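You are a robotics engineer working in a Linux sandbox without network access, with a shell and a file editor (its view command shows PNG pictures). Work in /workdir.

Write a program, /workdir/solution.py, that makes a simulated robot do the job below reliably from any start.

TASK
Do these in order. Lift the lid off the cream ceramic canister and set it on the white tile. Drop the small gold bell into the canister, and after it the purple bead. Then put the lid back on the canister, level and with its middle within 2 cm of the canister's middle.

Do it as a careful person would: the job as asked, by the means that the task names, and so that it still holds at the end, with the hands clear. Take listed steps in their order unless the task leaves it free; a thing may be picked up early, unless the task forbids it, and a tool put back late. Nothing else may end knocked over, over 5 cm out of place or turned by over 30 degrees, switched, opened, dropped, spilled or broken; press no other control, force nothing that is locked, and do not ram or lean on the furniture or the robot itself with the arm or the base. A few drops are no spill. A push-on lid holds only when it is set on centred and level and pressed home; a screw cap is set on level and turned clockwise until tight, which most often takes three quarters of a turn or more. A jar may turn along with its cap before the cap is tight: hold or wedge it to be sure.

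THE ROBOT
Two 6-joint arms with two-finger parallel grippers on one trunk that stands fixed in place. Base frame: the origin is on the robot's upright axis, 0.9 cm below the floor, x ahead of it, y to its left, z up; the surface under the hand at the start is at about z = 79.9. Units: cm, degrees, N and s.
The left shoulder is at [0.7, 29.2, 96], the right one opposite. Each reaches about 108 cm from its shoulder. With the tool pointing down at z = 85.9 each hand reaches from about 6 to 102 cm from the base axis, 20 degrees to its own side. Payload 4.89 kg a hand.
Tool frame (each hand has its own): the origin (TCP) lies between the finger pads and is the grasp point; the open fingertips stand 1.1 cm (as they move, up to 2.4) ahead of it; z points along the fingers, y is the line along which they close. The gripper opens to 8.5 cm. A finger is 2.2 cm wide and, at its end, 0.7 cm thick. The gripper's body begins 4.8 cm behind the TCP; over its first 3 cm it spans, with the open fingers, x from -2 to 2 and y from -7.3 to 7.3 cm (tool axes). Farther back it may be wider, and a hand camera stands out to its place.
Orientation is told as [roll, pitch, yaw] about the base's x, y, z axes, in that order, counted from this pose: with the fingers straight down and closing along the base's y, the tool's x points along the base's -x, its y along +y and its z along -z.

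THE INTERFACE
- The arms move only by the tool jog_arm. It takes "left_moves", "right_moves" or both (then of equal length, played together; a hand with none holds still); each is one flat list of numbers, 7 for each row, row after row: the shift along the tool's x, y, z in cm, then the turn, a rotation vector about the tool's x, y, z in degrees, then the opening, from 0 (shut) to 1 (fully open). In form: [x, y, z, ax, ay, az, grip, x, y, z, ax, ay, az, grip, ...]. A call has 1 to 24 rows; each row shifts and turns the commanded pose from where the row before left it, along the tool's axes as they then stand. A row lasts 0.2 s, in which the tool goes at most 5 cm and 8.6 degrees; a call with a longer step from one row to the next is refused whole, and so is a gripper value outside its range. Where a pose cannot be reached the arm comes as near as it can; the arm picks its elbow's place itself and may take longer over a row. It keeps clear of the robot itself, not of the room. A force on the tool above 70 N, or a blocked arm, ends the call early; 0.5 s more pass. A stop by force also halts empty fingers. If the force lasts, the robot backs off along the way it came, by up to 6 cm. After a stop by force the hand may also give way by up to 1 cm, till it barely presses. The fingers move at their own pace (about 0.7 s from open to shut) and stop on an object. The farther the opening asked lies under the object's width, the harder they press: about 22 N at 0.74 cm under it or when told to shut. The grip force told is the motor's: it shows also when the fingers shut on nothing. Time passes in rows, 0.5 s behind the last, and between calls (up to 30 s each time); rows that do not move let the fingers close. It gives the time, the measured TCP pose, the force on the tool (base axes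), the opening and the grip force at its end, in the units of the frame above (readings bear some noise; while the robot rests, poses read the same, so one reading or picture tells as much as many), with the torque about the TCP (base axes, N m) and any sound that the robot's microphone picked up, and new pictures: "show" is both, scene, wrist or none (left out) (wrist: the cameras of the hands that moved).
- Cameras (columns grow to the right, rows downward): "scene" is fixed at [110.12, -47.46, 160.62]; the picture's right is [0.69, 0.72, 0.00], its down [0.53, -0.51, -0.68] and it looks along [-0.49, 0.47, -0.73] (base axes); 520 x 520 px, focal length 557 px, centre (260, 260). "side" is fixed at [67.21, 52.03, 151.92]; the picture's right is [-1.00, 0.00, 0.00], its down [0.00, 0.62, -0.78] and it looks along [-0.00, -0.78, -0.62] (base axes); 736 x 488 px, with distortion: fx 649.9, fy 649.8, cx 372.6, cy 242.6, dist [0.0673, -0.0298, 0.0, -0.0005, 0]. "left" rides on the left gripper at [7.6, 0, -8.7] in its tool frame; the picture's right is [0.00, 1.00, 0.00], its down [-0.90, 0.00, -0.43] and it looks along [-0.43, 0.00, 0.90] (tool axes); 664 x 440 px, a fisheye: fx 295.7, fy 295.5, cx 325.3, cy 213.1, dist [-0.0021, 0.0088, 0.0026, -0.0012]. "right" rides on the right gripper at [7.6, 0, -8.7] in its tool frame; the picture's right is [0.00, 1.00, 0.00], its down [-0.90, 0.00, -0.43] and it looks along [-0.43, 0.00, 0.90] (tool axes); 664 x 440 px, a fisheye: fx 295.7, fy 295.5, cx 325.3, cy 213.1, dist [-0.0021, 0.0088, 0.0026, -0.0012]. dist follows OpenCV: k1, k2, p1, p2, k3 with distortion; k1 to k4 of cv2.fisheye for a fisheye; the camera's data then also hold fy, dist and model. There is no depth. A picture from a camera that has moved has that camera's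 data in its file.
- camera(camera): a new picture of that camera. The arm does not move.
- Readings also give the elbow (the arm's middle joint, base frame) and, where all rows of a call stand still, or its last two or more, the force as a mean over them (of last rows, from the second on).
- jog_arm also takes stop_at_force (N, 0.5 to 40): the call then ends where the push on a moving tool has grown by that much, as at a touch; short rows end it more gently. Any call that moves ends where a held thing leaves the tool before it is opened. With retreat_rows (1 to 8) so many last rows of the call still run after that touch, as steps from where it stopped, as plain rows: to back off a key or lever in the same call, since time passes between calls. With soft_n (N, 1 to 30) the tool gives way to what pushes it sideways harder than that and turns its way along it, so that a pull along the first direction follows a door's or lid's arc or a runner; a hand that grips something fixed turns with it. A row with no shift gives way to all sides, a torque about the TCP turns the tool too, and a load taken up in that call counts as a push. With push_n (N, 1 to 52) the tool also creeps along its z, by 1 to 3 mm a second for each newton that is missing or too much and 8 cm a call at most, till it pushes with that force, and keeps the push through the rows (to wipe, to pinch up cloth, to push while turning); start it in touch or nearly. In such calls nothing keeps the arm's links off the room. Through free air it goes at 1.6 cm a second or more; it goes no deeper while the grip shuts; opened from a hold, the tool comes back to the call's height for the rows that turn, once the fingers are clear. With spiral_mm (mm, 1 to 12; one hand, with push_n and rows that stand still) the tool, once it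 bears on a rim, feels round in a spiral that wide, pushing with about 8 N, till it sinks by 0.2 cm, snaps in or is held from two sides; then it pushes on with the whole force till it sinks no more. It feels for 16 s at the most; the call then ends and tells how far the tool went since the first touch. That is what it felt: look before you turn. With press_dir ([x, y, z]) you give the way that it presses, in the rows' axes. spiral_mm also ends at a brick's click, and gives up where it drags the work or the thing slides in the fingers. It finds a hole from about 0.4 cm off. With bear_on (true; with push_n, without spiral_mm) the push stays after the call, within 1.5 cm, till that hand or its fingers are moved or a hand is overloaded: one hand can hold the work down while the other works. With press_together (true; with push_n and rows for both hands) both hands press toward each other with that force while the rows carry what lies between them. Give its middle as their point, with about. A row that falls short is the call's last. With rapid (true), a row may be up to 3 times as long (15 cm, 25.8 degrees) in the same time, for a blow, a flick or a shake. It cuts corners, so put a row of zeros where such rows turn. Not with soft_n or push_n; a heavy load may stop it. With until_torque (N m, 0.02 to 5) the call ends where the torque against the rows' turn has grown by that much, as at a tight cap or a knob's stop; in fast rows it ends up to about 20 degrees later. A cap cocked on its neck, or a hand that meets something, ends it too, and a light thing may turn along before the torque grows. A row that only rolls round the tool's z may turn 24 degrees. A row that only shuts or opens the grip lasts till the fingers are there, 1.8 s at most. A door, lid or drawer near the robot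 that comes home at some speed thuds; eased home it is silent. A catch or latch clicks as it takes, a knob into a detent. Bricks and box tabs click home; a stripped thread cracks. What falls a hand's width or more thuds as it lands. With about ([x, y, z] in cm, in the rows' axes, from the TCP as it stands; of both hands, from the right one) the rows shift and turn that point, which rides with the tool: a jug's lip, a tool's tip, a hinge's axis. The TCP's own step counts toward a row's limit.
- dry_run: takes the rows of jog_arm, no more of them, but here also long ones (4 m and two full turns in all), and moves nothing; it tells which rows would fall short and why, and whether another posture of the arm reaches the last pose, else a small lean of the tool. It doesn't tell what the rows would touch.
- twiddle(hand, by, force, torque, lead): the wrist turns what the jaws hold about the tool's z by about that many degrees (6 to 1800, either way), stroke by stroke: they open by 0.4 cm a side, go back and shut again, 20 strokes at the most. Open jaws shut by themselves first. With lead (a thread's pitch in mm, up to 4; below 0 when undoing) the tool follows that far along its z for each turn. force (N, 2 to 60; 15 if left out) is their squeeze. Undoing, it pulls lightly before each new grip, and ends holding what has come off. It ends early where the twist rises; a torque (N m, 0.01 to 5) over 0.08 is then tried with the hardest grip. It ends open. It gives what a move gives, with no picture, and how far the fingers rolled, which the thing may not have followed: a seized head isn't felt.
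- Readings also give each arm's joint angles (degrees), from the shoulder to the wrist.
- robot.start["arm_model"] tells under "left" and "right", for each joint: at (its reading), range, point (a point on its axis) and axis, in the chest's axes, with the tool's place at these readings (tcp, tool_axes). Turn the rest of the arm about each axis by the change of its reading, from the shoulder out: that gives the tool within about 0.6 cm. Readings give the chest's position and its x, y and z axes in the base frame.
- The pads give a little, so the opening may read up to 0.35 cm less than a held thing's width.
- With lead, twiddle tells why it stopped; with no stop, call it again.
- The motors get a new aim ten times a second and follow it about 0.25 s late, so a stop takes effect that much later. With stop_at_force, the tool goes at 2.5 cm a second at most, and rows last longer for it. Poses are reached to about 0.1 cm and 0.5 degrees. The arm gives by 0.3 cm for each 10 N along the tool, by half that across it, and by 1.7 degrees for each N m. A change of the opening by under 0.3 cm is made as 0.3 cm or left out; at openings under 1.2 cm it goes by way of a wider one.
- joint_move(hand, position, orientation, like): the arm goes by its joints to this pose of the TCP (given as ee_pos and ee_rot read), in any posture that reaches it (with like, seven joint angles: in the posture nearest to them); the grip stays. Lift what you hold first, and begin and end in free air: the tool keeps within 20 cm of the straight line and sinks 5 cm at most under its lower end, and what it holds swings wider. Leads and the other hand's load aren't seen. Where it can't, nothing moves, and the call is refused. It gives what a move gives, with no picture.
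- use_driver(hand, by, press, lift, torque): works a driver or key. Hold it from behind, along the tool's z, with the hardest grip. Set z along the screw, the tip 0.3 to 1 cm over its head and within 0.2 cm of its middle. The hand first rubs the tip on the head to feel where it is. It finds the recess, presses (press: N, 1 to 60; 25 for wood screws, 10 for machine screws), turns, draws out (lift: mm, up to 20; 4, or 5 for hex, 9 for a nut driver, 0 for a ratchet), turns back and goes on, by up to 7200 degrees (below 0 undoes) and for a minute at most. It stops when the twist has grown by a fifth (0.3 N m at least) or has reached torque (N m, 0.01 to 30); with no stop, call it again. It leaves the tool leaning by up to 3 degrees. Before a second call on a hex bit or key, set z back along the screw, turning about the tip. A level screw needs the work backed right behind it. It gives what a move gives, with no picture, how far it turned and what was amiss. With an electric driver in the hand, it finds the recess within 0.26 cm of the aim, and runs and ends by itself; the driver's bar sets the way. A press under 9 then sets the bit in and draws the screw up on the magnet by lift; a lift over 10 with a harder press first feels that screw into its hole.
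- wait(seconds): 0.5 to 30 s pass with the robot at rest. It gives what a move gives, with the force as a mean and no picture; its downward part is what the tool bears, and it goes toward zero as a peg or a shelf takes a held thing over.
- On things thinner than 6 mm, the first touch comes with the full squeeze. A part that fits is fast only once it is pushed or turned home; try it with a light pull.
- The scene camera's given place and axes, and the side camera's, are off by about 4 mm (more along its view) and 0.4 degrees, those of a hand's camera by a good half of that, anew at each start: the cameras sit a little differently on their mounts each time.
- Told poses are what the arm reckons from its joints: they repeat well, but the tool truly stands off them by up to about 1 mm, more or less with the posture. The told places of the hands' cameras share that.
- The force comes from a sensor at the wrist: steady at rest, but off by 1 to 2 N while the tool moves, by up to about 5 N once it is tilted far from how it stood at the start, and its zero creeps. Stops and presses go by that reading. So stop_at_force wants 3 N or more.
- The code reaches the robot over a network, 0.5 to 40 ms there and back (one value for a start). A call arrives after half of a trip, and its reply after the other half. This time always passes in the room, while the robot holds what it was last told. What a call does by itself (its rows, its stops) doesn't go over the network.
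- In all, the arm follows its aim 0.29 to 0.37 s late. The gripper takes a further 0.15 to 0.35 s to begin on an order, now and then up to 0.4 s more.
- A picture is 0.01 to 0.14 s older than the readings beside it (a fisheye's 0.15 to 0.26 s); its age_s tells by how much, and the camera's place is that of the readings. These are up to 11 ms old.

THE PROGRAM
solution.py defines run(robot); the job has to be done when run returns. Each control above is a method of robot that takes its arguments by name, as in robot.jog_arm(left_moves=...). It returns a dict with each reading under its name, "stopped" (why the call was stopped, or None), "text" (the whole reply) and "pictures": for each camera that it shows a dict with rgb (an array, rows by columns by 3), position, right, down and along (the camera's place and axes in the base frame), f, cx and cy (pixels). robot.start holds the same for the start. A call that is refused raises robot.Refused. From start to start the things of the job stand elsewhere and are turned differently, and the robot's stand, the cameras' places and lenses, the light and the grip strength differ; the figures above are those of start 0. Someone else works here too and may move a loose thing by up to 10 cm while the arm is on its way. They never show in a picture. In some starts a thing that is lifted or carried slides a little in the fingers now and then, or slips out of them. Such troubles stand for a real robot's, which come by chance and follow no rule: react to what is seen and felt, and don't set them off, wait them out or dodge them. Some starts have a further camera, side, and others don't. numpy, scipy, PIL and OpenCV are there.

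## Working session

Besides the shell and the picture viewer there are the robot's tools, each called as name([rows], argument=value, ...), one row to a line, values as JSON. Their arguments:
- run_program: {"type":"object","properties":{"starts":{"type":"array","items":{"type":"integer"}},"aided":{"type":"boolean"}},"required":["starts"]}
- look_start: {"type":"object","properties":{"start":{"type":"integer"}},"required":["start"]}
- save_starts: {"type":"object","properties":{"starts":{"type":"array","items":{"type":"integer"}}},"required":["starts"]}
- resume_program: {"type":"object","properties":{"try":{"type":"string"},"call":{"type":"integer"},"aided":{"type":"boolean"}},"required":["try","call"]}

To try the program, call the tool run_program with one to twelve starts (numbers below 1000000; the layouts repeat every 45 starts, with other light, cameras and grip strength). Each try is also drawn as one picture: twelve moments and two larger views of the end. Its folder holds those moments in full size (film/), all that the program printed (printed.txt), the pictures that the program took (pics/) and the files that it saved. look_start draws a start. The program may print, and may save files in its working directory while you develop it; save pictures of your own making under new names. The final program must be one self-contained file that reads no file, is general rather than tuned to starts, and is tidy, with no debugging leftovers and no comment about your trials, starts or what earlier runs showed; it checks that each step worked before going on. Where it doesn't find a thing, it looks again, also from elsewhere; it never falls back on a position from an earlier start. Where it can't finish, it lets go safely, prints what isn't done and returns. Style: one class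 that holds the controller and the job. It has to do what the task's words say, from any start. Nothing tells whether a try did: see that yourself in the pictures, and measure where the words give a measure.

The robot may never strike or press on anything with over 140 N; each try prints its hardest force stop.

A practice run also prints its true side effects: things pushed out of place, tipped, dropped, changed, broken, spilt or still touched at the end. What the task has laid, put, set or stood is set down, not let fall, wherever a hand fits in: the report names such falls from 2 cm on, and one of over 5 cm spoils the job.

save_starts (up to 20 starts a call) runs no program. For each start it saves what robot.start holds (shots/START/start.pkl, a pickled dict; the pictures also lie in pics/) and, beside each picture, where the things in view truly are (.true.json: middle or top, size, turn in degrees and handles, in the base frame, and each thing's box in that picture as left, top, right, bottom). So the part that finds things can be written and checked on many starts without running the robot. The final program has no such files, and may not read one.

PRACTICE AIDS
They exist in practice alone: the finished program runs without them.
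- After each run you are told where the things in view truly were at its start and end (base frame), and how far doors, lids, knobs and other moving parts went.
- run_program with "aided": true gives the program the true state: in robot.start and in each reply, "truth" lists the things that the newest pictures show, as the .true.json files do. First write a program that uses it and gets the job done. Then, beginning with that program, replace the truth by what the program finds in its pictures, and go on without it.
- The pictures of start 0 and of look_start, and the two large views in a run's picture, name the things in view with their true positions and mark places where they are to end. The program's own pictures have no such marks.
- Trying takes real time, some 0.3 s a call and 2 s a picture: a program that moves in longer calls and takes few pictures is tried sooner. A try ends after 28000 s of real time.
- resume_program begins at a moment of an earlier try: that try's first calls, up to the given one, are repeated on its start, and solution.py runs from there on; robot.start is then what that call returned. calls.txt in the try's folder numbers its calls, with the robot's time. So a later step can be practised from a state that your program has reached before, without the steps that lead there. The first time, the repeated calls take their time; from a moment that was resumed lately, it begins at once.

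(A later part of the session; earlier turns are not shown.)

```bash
    def ball_evidence(self, name, view, clear, cell):
        """For each cell: how well a patch of the ball's colour and size lies on light ground."""
        logs = np.log(cv2.GaussianBlur(view, (0, 0), 0.08 / cell) + 12)
        red, green, blue = np.moveaxis(logs, -1, 0)
        ground = (clear > 0) & (red - blue > 0.15)
        if not ground.any():
            return 0 * clear
        if name == "bead":
            purple = blue - green
            colour = np.minimum(purple - 0.5 * np.median(purple[ground]) - 0.2, 2.5 * (red - green))
        else:
            yellow = green - blue - abs(red - green - 0.1)
            colour = np.minimum(yellow - np.median(yellow[ground]) - 0.08,
                                np.median(blue[ground]) - blue)
        colour = np.clip(colour / 0.2, 0, 1) * clear
        dark = (green < np.median(green[ground]) - 0.8) * clear
        return (self.ring_mean(colour, 0, BALL_RADIUS, cell)
                - self.ring_mean(np.maximum(1.5 * colour, 0.8 * dark), 1.5, 2.2, cell))

    def top_view(self, picture, grid):
        """The picture laid onto a level grid, and where on it nothing is known to hide it."""
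        return (self.sample(picture, picture["rgb"], grid),
                np.floor(self.sample(picture, picture["clear"], grid) + 0.01))

    def evidence(self, name, picture, grid):
        """Maps, up to 1, of how much the picture speaks for the thing at the grid's points."""
        view, clear = self.top_view(picture, grid)
        cell = grid[1, 0, 0] - grid[0, 0, 0]
        if name in BALL_MIDDLE:
            return self.ball_evidence(name, view, clear, cell)[None]
        return self.outline_evidence(name, view, cv2.erode(clear, np.ones((3, 3))), cell)

    def spot(self, name, pictures, z):
        """The place in the whole area on which the pictures agree best, and their evidence."""
        grid = self.plane(AREA_MIDDLE, AREA_HALF, z, 0.25)
        slack = cv2.getStructuringElement(cv2.MORPH_ELLIPSE, (7, 7))
        maps = [cv2.dilate(self.evidence(name, picture, grid).max(0), slack)
                for picture in pictures]
        total = cv2.GaussianBlur((np.maximum(maps, 0) ** 3).sum(0), (0, 0), 1.5)
        for other, place in self.not_at:
            if other == name:
                total[np.linalg.norm(grid[..., :2] - place, axis=-1) < 2.0] *= 0.3
        best = np.unravel_index(total.argmax(), total.shape)
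        return grid[best][:2], total[best]

    def spot_near(self, name, picture, place, within, z):
        """The best place within some cm of a given one, its evidence and the thing's turn."""
        grid = self.plane(place, within + 8.0, z, 0.1 if name in BALL_MIDDLE else 0.2)
        maps = self.evidence(name, picture, grid)
        maps *= np.linalg.norm(grid[..., :2] - place, axis=-1) <= within
        turn, *best = np.unravel_index(maps.argmax(), maps.shape)
        return grid[tuple(best)][:2], maps.max(), 90.0 * turn / len(maps)

    def fit_circle(self, picture, place, z, radius):
        """The middle (x, y, z) of a level round edge; its size in the picture gives the z."""
        spokes = self.direction(np.arange(0, 360, 3))
        radii = radius + np.arange(-0.7, 0.7, 0.02)
        points = np.array([*place, z]) + spokes[:, None] * radii[:, None]
        view, clear = self.top_view(picture, points)
        pale = cv2.GaussianBlur(self.creaminess(view), (0, 0), sigmaX=3, sigmaY=0.6)
        fall = -np.gradient(pale, axis=1)
        usable = clear.all(1) & (fall.max(1) > 1.0)
        edge = points[np.arange(len(spokes)), fall.argmax(1), :2][usable]
        if len(edge) < 24:
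            return np.array([*place, z])
        x, y, size = least_squares(
            lambda c: np.r_[np.linalg.norm(edge - c[:2], axis=1) - c[2], 0.3 * (c[2] - radius)],
            [*place, radius], loss="cauchy", f_scale=0.06).x
        return picture["position"] + ([x, y, z] - picture["position"]) * radius / size

    def see(self, name, picture, within=12.0):
        """Note where a close picture shows the thing. Gives how far that is from where it was
        thought to be; infinity if it doesn't show."""
        z = self.outline_height(name)
        place, evidence, turn = self.spot_near(name, picture, self.at[name], within, z)
        if evidence < SEEN[name]:
            return np.inf
        if name == "tile":
            self.tile_yaw = turn
        elif name not in BALL_MIDDLE:
            radius = LID_RADIUS if name == "lid" else RIM_RADIUS
            place = self.fit_circle(picture, place, z, radius)[:2]
        moved, self.at[name] = np.linalg.norm(place - self.at[name]), place
        return moved

    def lid_rise(self, picture):
        """How much higher than thought the lid stands in a close picture."""
        z = self.outline_height("lid")
        return self.fit_circle(picture, self.at["lid"], z, LID_RADIUS)[2] - z

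    def see_trinkets(self, picture, place):
        """Note the small things near a place: whatever stands out from the wood around it."""
        cell = 0.1
        grid = self.plane(place, 14.0, self.table + 1.0, cell)
        view, clear = self.top_view(picture, grid)
        logs = np.log(cv2.GaussianBlur(view, (0, 0), 1) + 12)
        warmth = logs[..., 0] - logs[..., 2]
        odd = np.clip(abs(warmth - np.median(warmth[clear > 0])) / 0.15 - 0.5, 0, 1) * clear
        merit = self.ring_mean(odd, 0, 0.8, cell) - 1.5 * self.ring_mean(odd, 1.3, 1.9, cell)
        self.trinkets = []
        while merit.max() > 0.4:
            found = grid[np.unravel_index(merit.argmax(), merit.shape)][:2]
            self.trinkets.append(found)
            merit[np.linalg.norm(grid[..., :2] - found, axis=-1) < 1.6] = 0

    def see_clutter(self, pictures):
        """Map the big things: where most cameras see something dark instead of table or floor."""
        grid = self.plane(AREA_MIDDLE, AREA_HALF, self.table + 2.0, 1.0)
        votes = np.zeros(grid.shape[:2])
        for camera, picture in zip(self.cameras, pictures):
            view, clear = self.top_view(picture, grid)
            if clear.any():
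                dark = view[..., 1] < 0.45 * np.percentile(view[..., 1][clear > 0], 75)
                votes += clear * np.where(dark, 1, -1) * (2.5 if camera in HANDS else 1)
        taken = ndimage.binary_opening(votes > 0, np.ones((3, 3)))
        self.clutter = ndimage.distance_transform_edt(~taken)

    def search(self, name, pictures, heights=None):
        """Find a thing anywhere, looking from further places if need be; gives its height."""
        heights = [self.outline_height(name)] if heights is None else heights
        middle = self.at.get("canister", np.array(AREA_MIDDLE))
        viewpoints = [] if self.held else [(-3, 13), (-3, -13), (2, 0), (-20, 10), (-20, -15)]
        while True:
            found = [self.spot(name, pictures, z) for z in heights]
            best = np.argmax([evidence for _, evidence in found])
            if found[best][1] > (0.25 if name in BALL_MIDDLE else 0.4):
                self.at[name] = found[best][0]
                return heights[best]
            if not viewpoints:
                raise RuntimeError(f"the {name} is nowhere to be seen")
            place = middle + viewpoints.pop(0)
            pictures = [*pictures, self.overlook(self.nearer_hand(place), place, self.table + 22.0)]

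    def close_in(self, name, approach):
        """Repeat an approach, which gives a picture, until the thing shows where it was aimed."""
        for _ in range(4):
            picture = approach()
            moved = self.see(name, picture)
            if moved < 1.5:
                return picture
            if moved == np.inf:
                self.not_at.append((name, self.at[name]))
                self.search(name, self.look_around())
        raise RuntimeError(f"the {name} is never where it seemed to be")

    # ------------------------------------------------------------------ planning

    def nearer_hand(self, place):
        return min(HANDS, key=lambda hand: np.linalg.norm(place - self.arms[hand]["base"][:2]))

    def leans(self, hand, place, liked_tilt, any_way=False):
        """Ways (cost, heading, tilt) to hold the hand over a place, the handiest first."""
        arm = self.arms[hand]
        outward = np.degrees(np.arctan2(*(place - arm["base"][:2])[::-1]))
        turns = range(-175, 181, 5) if any_way else range(-60, 46, 5)
        tilts = np.arange(-15 if any_way else 20, 48 if any_way else 56, 2.5)
        return sorted((abs(tilt - liked_tilt) / 10 + abs(turn - 10) / 60,
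                       outward - arm["side"] * turn, tilt) for turn in turns for tilt in tilts)

    def plan_lid(self, place, foot):
        """The (hand, heading, tilt) that takes the lid and sets it down there; None if none does."""
        ends = ((self.at["lid"], self.lid_foot), (place, foot))
        options = []
        for hand, arm in self.arms.items():
            farther = max(self.at["lid"], place, key=lambda p: np.linalg.norm(p - arm["base"][:2]))
            options += [(*lean, hand) for lean in self.leans(hand, farther, 22.5)]
        best, least = None, np.inf
        for cost, heading, tilt, hand in sorted(options):
            if cost >= least:
                break
            poses = [self.knob_pose(*end, heading, tilt) for end in ends]
            poses = [self.at_height(pose, z) for pose in poses
                     for z in np.linspace(pose[2], self.table + OVER_LID, 6)]
            if self.reaches(hand, poses, 0.6):
                gap = self.clearance(hand, poses, FULL_WIDTH, self.obstacles("lid"))
                cost += (3 * (not self.reaches(hand, poses, 1.3)) + 6 * max(0, 1.3 - gap) ** 2
                         + self.crowding(hand, poses, FULL_WIDTH))
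                if gap > 0.2 and cost < least:
                    best, least = (hand, heading, tilt), cost
        return best

    def plan_drop(self, hand):
        """The pose over the canister that the hand gets to most handily; None if there is none."""
        here, options = self.pose(hand), []
        for cost, heading, tilt in self.leans(hand, self.at["canister"], 22.5):
            pose = self.pinch_pose(self.at["canister"], self.table, BALL_RADIUS, heading, tilt)
            pose = self.at_height(pose, self.table + OVER_RIM)
            if self.reaches(hand, pose, 1.3):
                options.append((cost + len(self.path(hand, [here, pose], np.inf)) / 8, pose))
        return min(options, key=lambda option: option[0], default=(0, None))[1]

    def plan_pick(self, name, hands, limit=np.inf):
        """The best (hand, opening, pinch pose, pose in free air) for a ball; None if each way
        costs more than the limit. Of equal ways, that of the first hand is taken."""
        place, tubes = self.at[name], self.obstacles(name)
        ground = self.table + TILE_HEIGHT * (self.off_tile(place) < 0)
        options = sorted((cost + 0.5 * hands.index(hand), heading, tilt, hand) for hand in hands
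                         for cost, heading, tilt in self.leans(hand, place, 17.5, any_way=True))
        best = None
        for cost, heading, tilt, hand in options:
            if cost >= limit:
                break
            pinch = self.pinch_pose(place, ground, BALL_MIDDLE[name], heading, tilt)
            if not self.reaches(hand, pinch, 0.6) or self.crowding(hand, pinch, FULL_WIDTH) > 3:
                continue
            rise = self.table + OVER_RIM - pinch[2]
            back = -np.tan(np.radians(tilt)) * self.direction(heading)
            for narrow, opening in enumerate(BALL_OPENINGS):
                if self.clearance(hand, pinch, opening, tubes) < 0.1:
                    continue
                for slant in (0.0, 0.5):
                    poses = np.linspace(pinch, self.shifted(pinch, rise * (UP[:3] + slant * back)), 9)
                    if self.reaches(hand, poses, 0.6):
                        gap = self.clearance(hand, poses, opening, tubes)
                        total = (cost + 1.5 * narrow + 0.2 * slant + 6 * max(0, 1.3 - gap) ** 2
                                 + 1.5 * self.crowding(hand, poses, opening))
                        if gap > 0.1 and total < limit:
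                            best, limit = (hand, opening, pinch, poses[-1]), total
        return best

    def plan_room(self, name):
        """A free place near the canister where it would be out of the way to a ball, or None."""
        home = self.at["canister"]
        span = [place[1] for place in self.at.values()]
        others = [self.at[name], *(place for place in self.trinkets
                                   if np.linalg.norm(place - home) > RIM_RADIUS + 1.0)]
        for distance in (4.0, 7.0, 10.0, 13.0):
            for heading in (180, 155, 205, 130, 230):
                way = home + np.linspace(2, distance, 6)[:, None] * self.direction(heading)[:2]
                gap = min(min(map(self.off_tile, way)),
                          np.linalg.norm(way[:, None] - others, axis=-1).min() - BALL_RADIUS)
                if gap > RIM_RADIUS + 0.8 and min(span) - 0.1 < way[-1, 1] < max(span) + 0.1:
                    self.at["canister"] = way[-1]
                    roomy = self.plan_pick(name, self.hands_for(name), EASY_PICK)
                    self.at["canister"] = home
                    if roomy:
                        return way[-1]
        return None

    def hands_for(self, name, first=None):
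        """The hands that can bring a ball to the canister, the given or the nearer one first."""
        first = first or self.nearer_hand(self.at[name])
        return [hand for hand in sorted(HANDS, key=first.__ne__) if self.plan_drop(hand) is not None]

    # ------------------------------------------------------------------ the lid

    def find_lid(self):
        """Find the lid, on the canister or down on the tile or table, then canister and tile."""
        pictures = self.look_around()
        feet = np.array([TILE_HEIGHT / 2, LID_FOOT["canister"]])
        if self.search("lid", pictures, self.table + feet + LID_EDGE) > self.table + RIM_HEIGHT:
            self.lid_foot, self.at["canister"] = LID_FOOT["canister"], self.at["lid"]
        else:
            self.lid_foot = TILE_HEIGHT * (self.off_tile(self.at["lid"]) < 0)
            self.search("canister", pictures)
        return pictures

    def take_lid(self, hand, heading, tilt):
        """Grip the lid by its knob and lift it."""
        def knob():
            return self.knob_pose(self.at["lid"], self.lid_foot, heading, tilt)

        def approach():
            self.travel(hand, self.at_height(knob(), self.table + OVER_LID))
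            return self.look(hand)

        picture = self.close_in("lid", approach)
        self.way_out[hand] = self.at_height(knob(), self.table + OVER_LID)
        if self.lid_foot == LID_FOOT["canister"]:
            self.at["canister"] = self.at["lid"]
        else:
            self.go(hand, self.way_out[hand], knob() + 4.0 * UP, stop_at_force=8)
            picture = self.look(hand)
            if self.see("lid", picture, within=2.0) > 1.5:
                raise RuntimeError("the lid has shifted")
        touch = knob() + (self.lid_rise(picture) - DOME_SLOPE) * UP
        self.opening[hand] = KNOB_OPENING
        self.go(hand, touch + 3.5 * UP)
        if self.touch_down(hand, touch, 0.7, 0.9) > 0.9:
            raise RuntimeError("the fingers met something above the lid")
        self.go(hand, self.at_height(touch, self.pose(hand)[2] + DOME_SLOPE))
        self.take_hold(hand, "lid")
        self.go(hand, self.pose(hand) + 1.5 * UP, step=0.5)
        self.withdraw(hand)

    def look_with_lid(self, hand):
        """A picture with the held lid masked out, and the middle of its edge from the TCP."""
        picture, pose = self.look(hand), self.pose(hand)
        edge = pose[:3] - self.knob_pose(np.zeros(2), 0, *pose[3:])[:3]
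        z = edge[2] + self.table + LID_EDGE
        place = self.spot_near("lid", picture, edge[:2], 1.5, z)[0]
        edge = self.fit_circle(picture, place, z, LID_RADIUS)
        outline = edge + (LID_RADIUS + 0.3) * self.direction(np.arange(0, 360, 10))
        cv2.fillPoly(picture["clear"], [self.project(picture, outline).round().astype(np.int32)], 0)
        return picture, edge - pose[:3]

    def set_lid(self, hand, place, foot):
        """Carry the held lid over a place, set it down there and let go."""
        def seat():
            edge = np.array([*place, self.table + foot + LID_EDGE])
            return np.r_[edge - self.look_with_lid(hand)[1], knob[3:]]

        knob = self.knob_pose(place, foot, *self.held[hand][2][3:])
        self.go(hand, self.at_height(knob, self.table + OVER_LID), step=2.0)
        self.way_out[hand] = self.at_height(knob, self.table + OVER_LID)
        self.go(hand, knob + 2.5 * UP, stop_at_force=8)
        if self.touch_down(hand, seat(), 1.2, 0.9) > 1.6:
            raise RuntimeError("the lid met something on its way down")
        self.at["lid"], self.lid_foot = place, foot
        self.let_go(hand)
        self.go(hand, self.pose(hand) + 4.0 * UP, step=1.5)
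        self.grip(hand, FULL_WIDTH)

    def fetch_lid(self, goal):
        """Lift the lid with a hand that also reaches the goal; gives that hand."""
        plan = self.plan_lid(self.at[goal], LID_FOOT[goal])
        if plan is None:
            raise RuntimeError(f"neither arm reaches both the lid and the {goal}")
        hand, *lean = plan

        def approach():
            pose = self.knob_pose(self.at[goal], LID_FOOT[goal], *lean)
            self.travel(hand, self.at_height(pose, self.table + OVER_LID))
            return self.look(hand)

        self.grip(hand, FULL_WIDTH)
        self.close_in(goal, approach)
        self.take_lid(hand, *lean)
        return hand

    def open_canister(self, again):
        """Lift the lid off, set it on the tile and see that it stands there."""
        if again:
            self.search("tile", self.find_lid())
        hand = self.fetch_lid("tile")
        self.set_lid(hand, self.at["tile"], TILE_HEIGHT)
        self.withdraw(hand)
        picture = self.look(hand)
        if (self.see("lid", picture, within=2.0) + self.see("tile", picture, within=2.0) == np.inf
                or np.linalg.norm(self.at["lid"] - self.at["tile"]) > 1.3):
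            raise RuntimeError("the lid is not on the middle of the tile")

    def close_canister(self, again):
        """Put the lid back and see that it has sunk into the rim, where it lies level."""
        def approach():
            pose = self.knob_pose(self.at["canister"], 0, *lean)
            pose = self.shifted(pose, -7.5 * self.direction(lean[0]))
            self.go(hand, self.at_height(pose, self.table + OVER_LID), step=2.0)
            return self.look_with_lid(hand)[0]

        if again:
            self.find_lid()
            if self.lid_foot == LID_FOOT["canister"]:
                self.open_canister(again)
        hand = self.fetch_lid("canister")
        lean = self.held[hand][2][3:]
        self.close_in("canister", approach)
        self.set_lid(hand, self.at["canister"], LID_FOOT["canister"])
        picture = self.look(hand)
        self.withdraw(hand)
        off = self.see("lid", picture, within=3.0)
        if off > 0.6 or (off > 0.3 and self.lid_rise(picture) > 0.2):
            raise RuntimeError("the lid has not sunk into the rim")

    # ------------------------------------------------------------------ the open canister

    def over_canister(self, hand, camera=False):
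        """Bring the fingers, or the hand's camera, over the open canister; gives the picture."""
        def approach():
            pose = self.plan_drop(hand)
            if pose is None:
                raise RuntimeError(f"the canister is out of the {hand} arm's reach")
            ahead = self.direction(pose[3])
            back = max(0.0, ahead @ self.axes(pose) @ CAMERA_PLACE) if camera else 0.0
            self.travel(hand, self.shifted(pose, -back * ahead))
            return self.look(hand)

        return self.close_in("canister", approach)

    def lies_inside(self, name, hand):
        """Look into the open canister for a ball."""
        self.grip(hand, FULL_WIDTH)
        picture = self.over_canister(hand, camera=True)
        z = self.outline_height(name) + 0.3
        return self.spot_near(name, picture, self.at["canister"], RIM_RADIUS - WALL, z)[1] > 0.25

    def move_canister(self, place):
        """Take the open canister by its wall and carry it just over the table to a place."""
        hand = self.nearer_hand(max(place, self.at["canister"], key=np.linalg.norm))
        self.grip(hand, FULL_WIDTH)
        self.over_canister(hand, camera=True)
        for _, heading, tilt in self.leans(hand, self.at["canister"], 20):
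            wall = (RIM_RADIUS - WALL / 2) * self.direction(heading + 90 * self.arms[hand]["side"])
            start, end = (self.pinch_pose(middle + wall[:2], self.table + RIM_HEIGHT - 2.6, 1.6,
                                          heading, tilt) for middle in (self.at["canister"], place))
            above = [self.at_height(pose, self.table + OVER_RIM) for pose in (start, end)]
            if self.reaches(hand, [start, end, *above], 0.6):
                break
        self.opening[hand] = WALL_OPENING
        self.travel(hand, above[0])
        self.way_out[hand] = above[0]
        self.go(hand, start, stop_at_force=6)
        self.take_hold(hand, "canister")
        self.go(hand, start + UP, end + UP, step=0.5, stop_at_force=15)
        self.at["canister"], self.way_out[hand] = place, above[1]
        self.touch_down(hand, end, 0.9, 0.8, force=8)
        self.let_go(hand)
        self.withdraw(hand)

    def make_room(self, name):
        """Set the canister a little aside if that opens an easy way to the ball."""
        home = self.at["canister"]
        front = home - (9.0, 0.0)
        picture = self.overlook(self.nearer_hand(front), front - (3.0, 0.0), self.table + 22.0)
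        self.see_trinkets(picture, front)
        place = self.plan_room(name)
        if place is not None:
            self.canister_home = home if self.canister_home is None else self.canister_home
            self.move_canister(place)

    def return_canister(self, _again):
        """Bring the canister back if it was set aside."""
        if self.canister_home is not None:
            self.move_canister(self.canister_home)
            self.canister_home = None

    # ------------------------------------------------------------------ bell and bead

    def take_ball(self, name):
        """Pinch the bell or the bead off the table; gives the hand that holds it."""
        def plan():
            found = self.plan_pick(name, self.hands_for(name, first=hand))
            if found is None:
                raise RuntimeError(f"no hand gets at the {name}")
            return found

        def approach():
            nonlocal hand
            self.trinkets = []
            hand, _, _, free = plan()
            self.grip(hand, FULL_WIDTH)
            self.travel(hand, free)
            return self.look(hand)

        hand = None
        picture = self.close_in(name, approach)
        self.see("canister", picture)
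        self.see_trinkets(picture, self.at[name])
        hand, opening, pinch, free = plan()
        near = pinch + (free - pinch) * 3.0 / (free - pinch)[2]
        self.opening[hand] = opening
        self.travel(hand, free)
        self.way_out[hand] = free
        self.go(hand, near, stop_at_force=8)
        planned = self.at[name]
        if self.see(name, self.look(hand), within=3.0) > 0.7:
            raise RuntimeError(f"the {name} has shifted")
        pinch = self.shifted(pinch, self.at[name] - planned)
        lift = (PAD_GAP + self.lowest_point(pinch[4], 2 * BALL_RADIUS)
                - self.lowest_point(pinch[4], opening))
        if self.touch_down(hand, pinch - lift * UP, 0.6, 0.9) > 0.55:
            raise RuntimeError(f"the fingers met something beside the {name}")
        self.go(hand, self.at_height(pinch, self.pose(hand)[2] + lift))
        self.take_hold(hand, name)
        self.go(hand, near, step=1.0)
        self.withdraw(hand)
        return hand

    def drop_ball(self, name):
        """Drop the bell or the bead into the canister and see that it lies there."""
        if name in self.lifted and self.lies_inside(name, self.nearer_hand(self.at["canister"])):
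            return
        pictures = self.look_around()
        self.search("canister", pictures)
        self.search(name, pictures)
        self.trinkets = []
        if self.plan_pick(name, self.hands_for(name), EASY_PICK + 1) is None:
            self.make_room(name)
        hand = self.take_ball(name)
        self.over_canister(hand)
        level = self.pinch_pose(self.at["canister"], self.table + RIM_HEIGHT, BALL_RADIUS,
                                *self.pose(hand)[3:])
        depth = max(depth for depth in np.arange(-1.5, 2.6, 0.5)
                    if self.clearance(hand, level - depth * UP, 3.3, self.obstacles()) > 0.8)
        self.way_out[hand] = self.at_height(level, self.table + OVER_RIM)
        self.go(hand, level + 1.5 * UP, level - depth * UP, stop_at_force=6)
        self.let_go(hand)
        self.withdraw(hand)
        if not self.lies_inside(name, hand):
            raise RuntimeError(f"the {name} is not to be seen in the canister")

    # ------------------------------------------------------------------ the job

    def survey(self, again):
        """Find the closed canister, the tile, the table's height and what else stands about."""
        if again:
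            pictures = self.look_around()
        else:
            for hand in HANDS:
                self.calibrate(hand, self.robot.start["pictures"][hand])
            pictures = [self.prepare(*item) for item in self.robot.start["pictures"].items()]
        edge = self.lid_foot + LID_EDGE
        self.at["lid"] = self.at["canister"] = np.array(AREA_MIDDLE)
        self.table = self.search("lid", pictures, TABLE_HEIGHTS + edge) - edge
        self.at["canister"] = self.at["lid"]
        close = self.overlook(self.nearer_hand(self.at["lid"]), self.at["lid"] - (3.0, 0.0),
                              TABLE_HEIGHTS.max() + OVER_LID)
        self.table = self.search("lid", [*pictures, close], TABLE_HEIGHTS + edge) - edge
        if self.see("lid", close) == np.inf:
            raise RuntimeError("the canister is not where it seemed to be")
        self.at["canister"] = self.at["lid"]
        self.table += self.lid_rise(close)
        self.search("tile", [*pictures, close])
        self.see_clutter(pictures)

    def set_back(self, hand):
        """Set what the hand holds down where it came from; the canister, where it is."""
        name, pinch, free = self.held[hand]
        if name == "canister":
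            self.way_out[hand] = self.at_height(self.pose(hand), free[2])
        else:
            self.withdraw(hand)
            self.way_out[hand] = free
            self.go(hand, free, step=2.0)
            self.move(hand, pinch + UP, stop_at_force=6)
        self.move(hand, self.at_height(self.pose(hand), self.table), step=0.2, stop_at_force=7)

    def recover(self):
        """After a mishap: let go safely and take the hands away, so that the cameras see all."""
        self.reading = self.robot.wait(seconds=1.0)
        for hand in list(self.held):
            if self.holds(hand):
                with suppress(RuntimeError, self.robot.Refused):
                    self.set_back(hand)
            self.let_go(hand)
        self.clear_away()

    def clear_away(self):
        for hand in HANDS:
            with suppress(RuntimeError, self.robot.Refused):
                self.withdraw(hand)
                self.go(hand, self.pose(hand))
                self.park(hand)

    def attempt(self, what, step):
        for count in range(ATTEMPTS):
            try:
                step(count > 0)
                return True
            except (RuntimeError, self.robot.Refused) as trouble:
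                print(f"Trying to {what}: {trouble}.")
                self.recover()
        return False

    def run(self):
        steps = {"find the canister and the tile": self.survey,
                 "set the lid on the tile": self.open_canister,
                 "drop the bell in": lambda _again: self.drop_ball("bell"),
                 "drop the bead in": lambda _again: self.drop_ball("bead"),
                 "have the canister in its place": self.return_canister,
                 "put the lid back on": self.close_canister}
        left = list(steps)
        while left and self.attempt(left[0], steps[left[0]]):
            left.pop(0)
        self.clear_away()
        print("Not done: " + "; ".join(left) + "." if left else "The job is done.")
E
python3 - <<'E'
s=open('/workdir/dev/job.py').read().replace("@@REST@@\n",open('/workdir/dev/rest.txt').read())
s=s.replace("ATTEMPTS = 6\n","EASY_PICK = 3.5             # the most that a handy, roomy way to a ball costs\nATTEMPTS = 6\n")
s=s.replace("KNOB_RADIUS, KNOB_MIDDLE = 1.1, 3.05\n","KNOB_RADIUS, KNOB_MIDDLE = 1.1, 3.05\nDOME_SLOPE = 0.5            # what fingers that close on the knob must rise to clear the dome\n")
s=s.replace("def touch_down(self, hand, pose, above, below):","def touch_down(self, hand, pose, above, below, force=4):").replace("step=0.5, stop_at_force=6):\n            self.move(hand, pose - below * UP, step=0.1, stop_at_force=4)","step=0.5, stop_at_force=force + 2):\n            self.move(hand, pose - below * UP, step=0.1, stop_at_force=force)")
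s=s.replace("                self.go(hand, self.pose(hand))\n","")
open('/workdir/dev/job.py','w').write(s)
E
cat > t2.py <<'E'
from common import *
import job,time,types,sys
np.set_printoptions(precision=1,suppress=True)
def mk(s,side=True):
    d,T=load(s)
    if not side: del d['pictures']['side']
    J=job.CanisterJob(types.SimpleNamespace(start=d));J.table=T['canister']['foot_top_z'][0]
    for n,k in(('bell','jingle bell'),('bead','wooden bead'),('lid','canister'),('canister','canister'),('tile','fern tile')): J.at[n]=np.array(T[k]['centre'][:2])
    J.P=[J.prepare(*i) for i in d['pictures'].items()];J.see_clutter(J.P)
    J.tile_yaw=T['fern tile']['yaw'];return J
if __name__=='__main__':
  ims=[]
  for s in range(20):
    J=mk(s,s%2==0);t=time.time();h,a,b=J.plan_lid(J.at['tile'],.6)[:3];o='%d lid %s %.0f %.0f'%(s,h,a,b)
    J.at['lid']=J.at['tile'];J.lid_foot=.6
    for n in('bell','bead'):
        if J.plan_pick(n,J.hands_for(n),job.EASY_PICK+1) is None:
            p=J.plan_room(n);o+=' ROOM %s'%(p if p is None else p-J.at['canister'])
            if p is not None: J.at['canister']=p
        h,w,a,b=J.plan_pick(n,J.hands_for(n));o+=' | %s %s w%.1f %s gap %.1f cr %.1f'%(n,h,w,a[3:],J.clearance(h,np.linspace(a,b,20),w,J.obstacles(n)),J.crowding(h,a,w))
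    print(o,'%.1fs'%(time.time()-t))
    im=cv2.resize(np.dstack([np.clip(J.clutter*200,0,200).astype(np.uint8)]*3),None,fx=3,fy=3,interpolation=cv2.INTER_NEAREST)
    for n,r in(('canister',14),('tile',15),('bell',3),('bead',3)): c=J.at[n];cv2.circle(im,(int((c[1]+55)*3),int((c[0]-45)*3)),r,(0,120,0),1)
    ims.append(im)
  cv2.imwrite('m1.png',mont(ims,5,list(range(20))))
E
python3 t2.py
```

```text
0 lid right 33 22 | bell right w3.9 [30.8 17.5] gap 2.3 cr 0.0 | bead right w3.9 [35.1 17.5] gap 3.7 cr 0.0 0.8s
1 lid right -7 22 | bell left w3.9 [-27.6  17.5] gap 8.6 cr 0.0 | bead left w3.9 [-27.2  17.5] gap 8.6 cr 0.0 0.8s
2 lid right 41 30 | bell left w3.9 [-38.9  17.5] gap 6.0 cr 0.0 | bead left w3.9 [28.4 17.5] gap 1.3 cr 0.0 1.6s
3 lid right 44 25 | bell left w3.9 [-55.3   7.5] gap 1.5 cr 0.2 | bead left w3.9 [-16.7  17.5] gap 8.6 cr 0.0 6.0s
4 lid right 38 22 | bell left w3.9 [-20.8  17.5] gap 8.6 cr 0.0 | bead left w3.9 [-44.7  17.5] gap 1.3 cr 0.0 0.8s
5 lid right 29 22 | bell right w3.9 [36.7 17.5] gap 2.1 cr 0.0 ROOM [-4.  0.] | bead right w3.9 [ 2.2 35. ] gap 1.3 cr 0.0 2.4s
6 lid right 47 35 | bell left w3.9 [-76.2  27.5] gap 1.0 cr 0.1 ROOM None | bead left w3.9 [-18.4  20. ] gap 0.8 cr 2.8 12.4s
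7 lid left -32 30 | bell right w3.9 [52.9 22.5] gap 5.3 cr 0.1 | bead right w3.9 [49.2 20. ] gap 6.6 cr 0.0 6.6s
8 lid right 30 22 | bell left w3.9 [-26.2  17.5] gap 8.6 cr 0.0 | bead left w3.9 [-28.5  17.5] gap 4.0 cr 0.0 0.6s
9 lid right 13 25 | bell right w3.9 [116.3  17.5] gap 8.6 cr 0.0 | bead left w3.9 [-49.6  17.5] gap 1.4 cr 0.0 6.9s
10 lid right 35 25 | bell left w3.9 [-26.8  17.5] gap 8.6 cr 0.0 | bead left w3.9 [-29.2  17.5] gap 8.6 cr 0.0 0.6s
11 lid left -47 42 | bell left w3.9 [-17.5  17.5] gap 5.4 cr 0.0 | bead right w3.9 [46.5 45. ] gap 1.3 cr 0.0 1.8s
12 lid left -2 22 | bell left w3.9 [-26.9  17.5] gap 3.8 cr 0.0 | bead left w3.9 [-24.9  17.5] gap 4.2 cr 0.0 0.9s
13 lid left -45 22 | bell left w3.9 [-53.8  17.5] gap 8.6 cr 0.0 | bead left w3.9 [-40.8  17.5] gap 2.9 cr 0.0 1.6s
14 lid left -54 22 | bell left w3.9 [-79.7  17.5] gap 1.4 cr 0.0 ROOM [-4.  0.] | bead left w3.9 [-27.9  25. ] gap 2.5 cr 0.0 2.0s
15 lid right 35 22 | bell right w3.9 [34.9 17.5] gap 1.4 cr 0.0 ROOM [-4.  0.] | bead left w3.9 [-27.4  27.5] gap 2.1 cr 0.0 1.5s
16 lid right 35 22 | bell left w3.9 [-32.9  17.5] gap 4.1 cr 0.0 ROOM [-4.  0.] | bead right w3.9 [31.5 15. ] gap 1.1 cr 0.0 2.8s
17 lid right 1 30 | bell left w3.9 [-55.8  25. ] gap 1.3 cr 0.0 | bead left w3.9 [-23.5  17.5] gap 2.3 cr 0.0 1.3s
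18 lid left -39 38 | bell left w3.9 [-18.3  17.5] gap 8.6 cr 0.0 | bead left w3.9 [-20.2  17.5] gap 5.3 cr 0.0 0.5s
19 lid left -10 22 | bell right w3.9 [77.4 17.5] gap 4.9 cr 0.0 | bead left w3.9 [-52.9  17.5] gap 7.3 cr 0.0 2.6s
```

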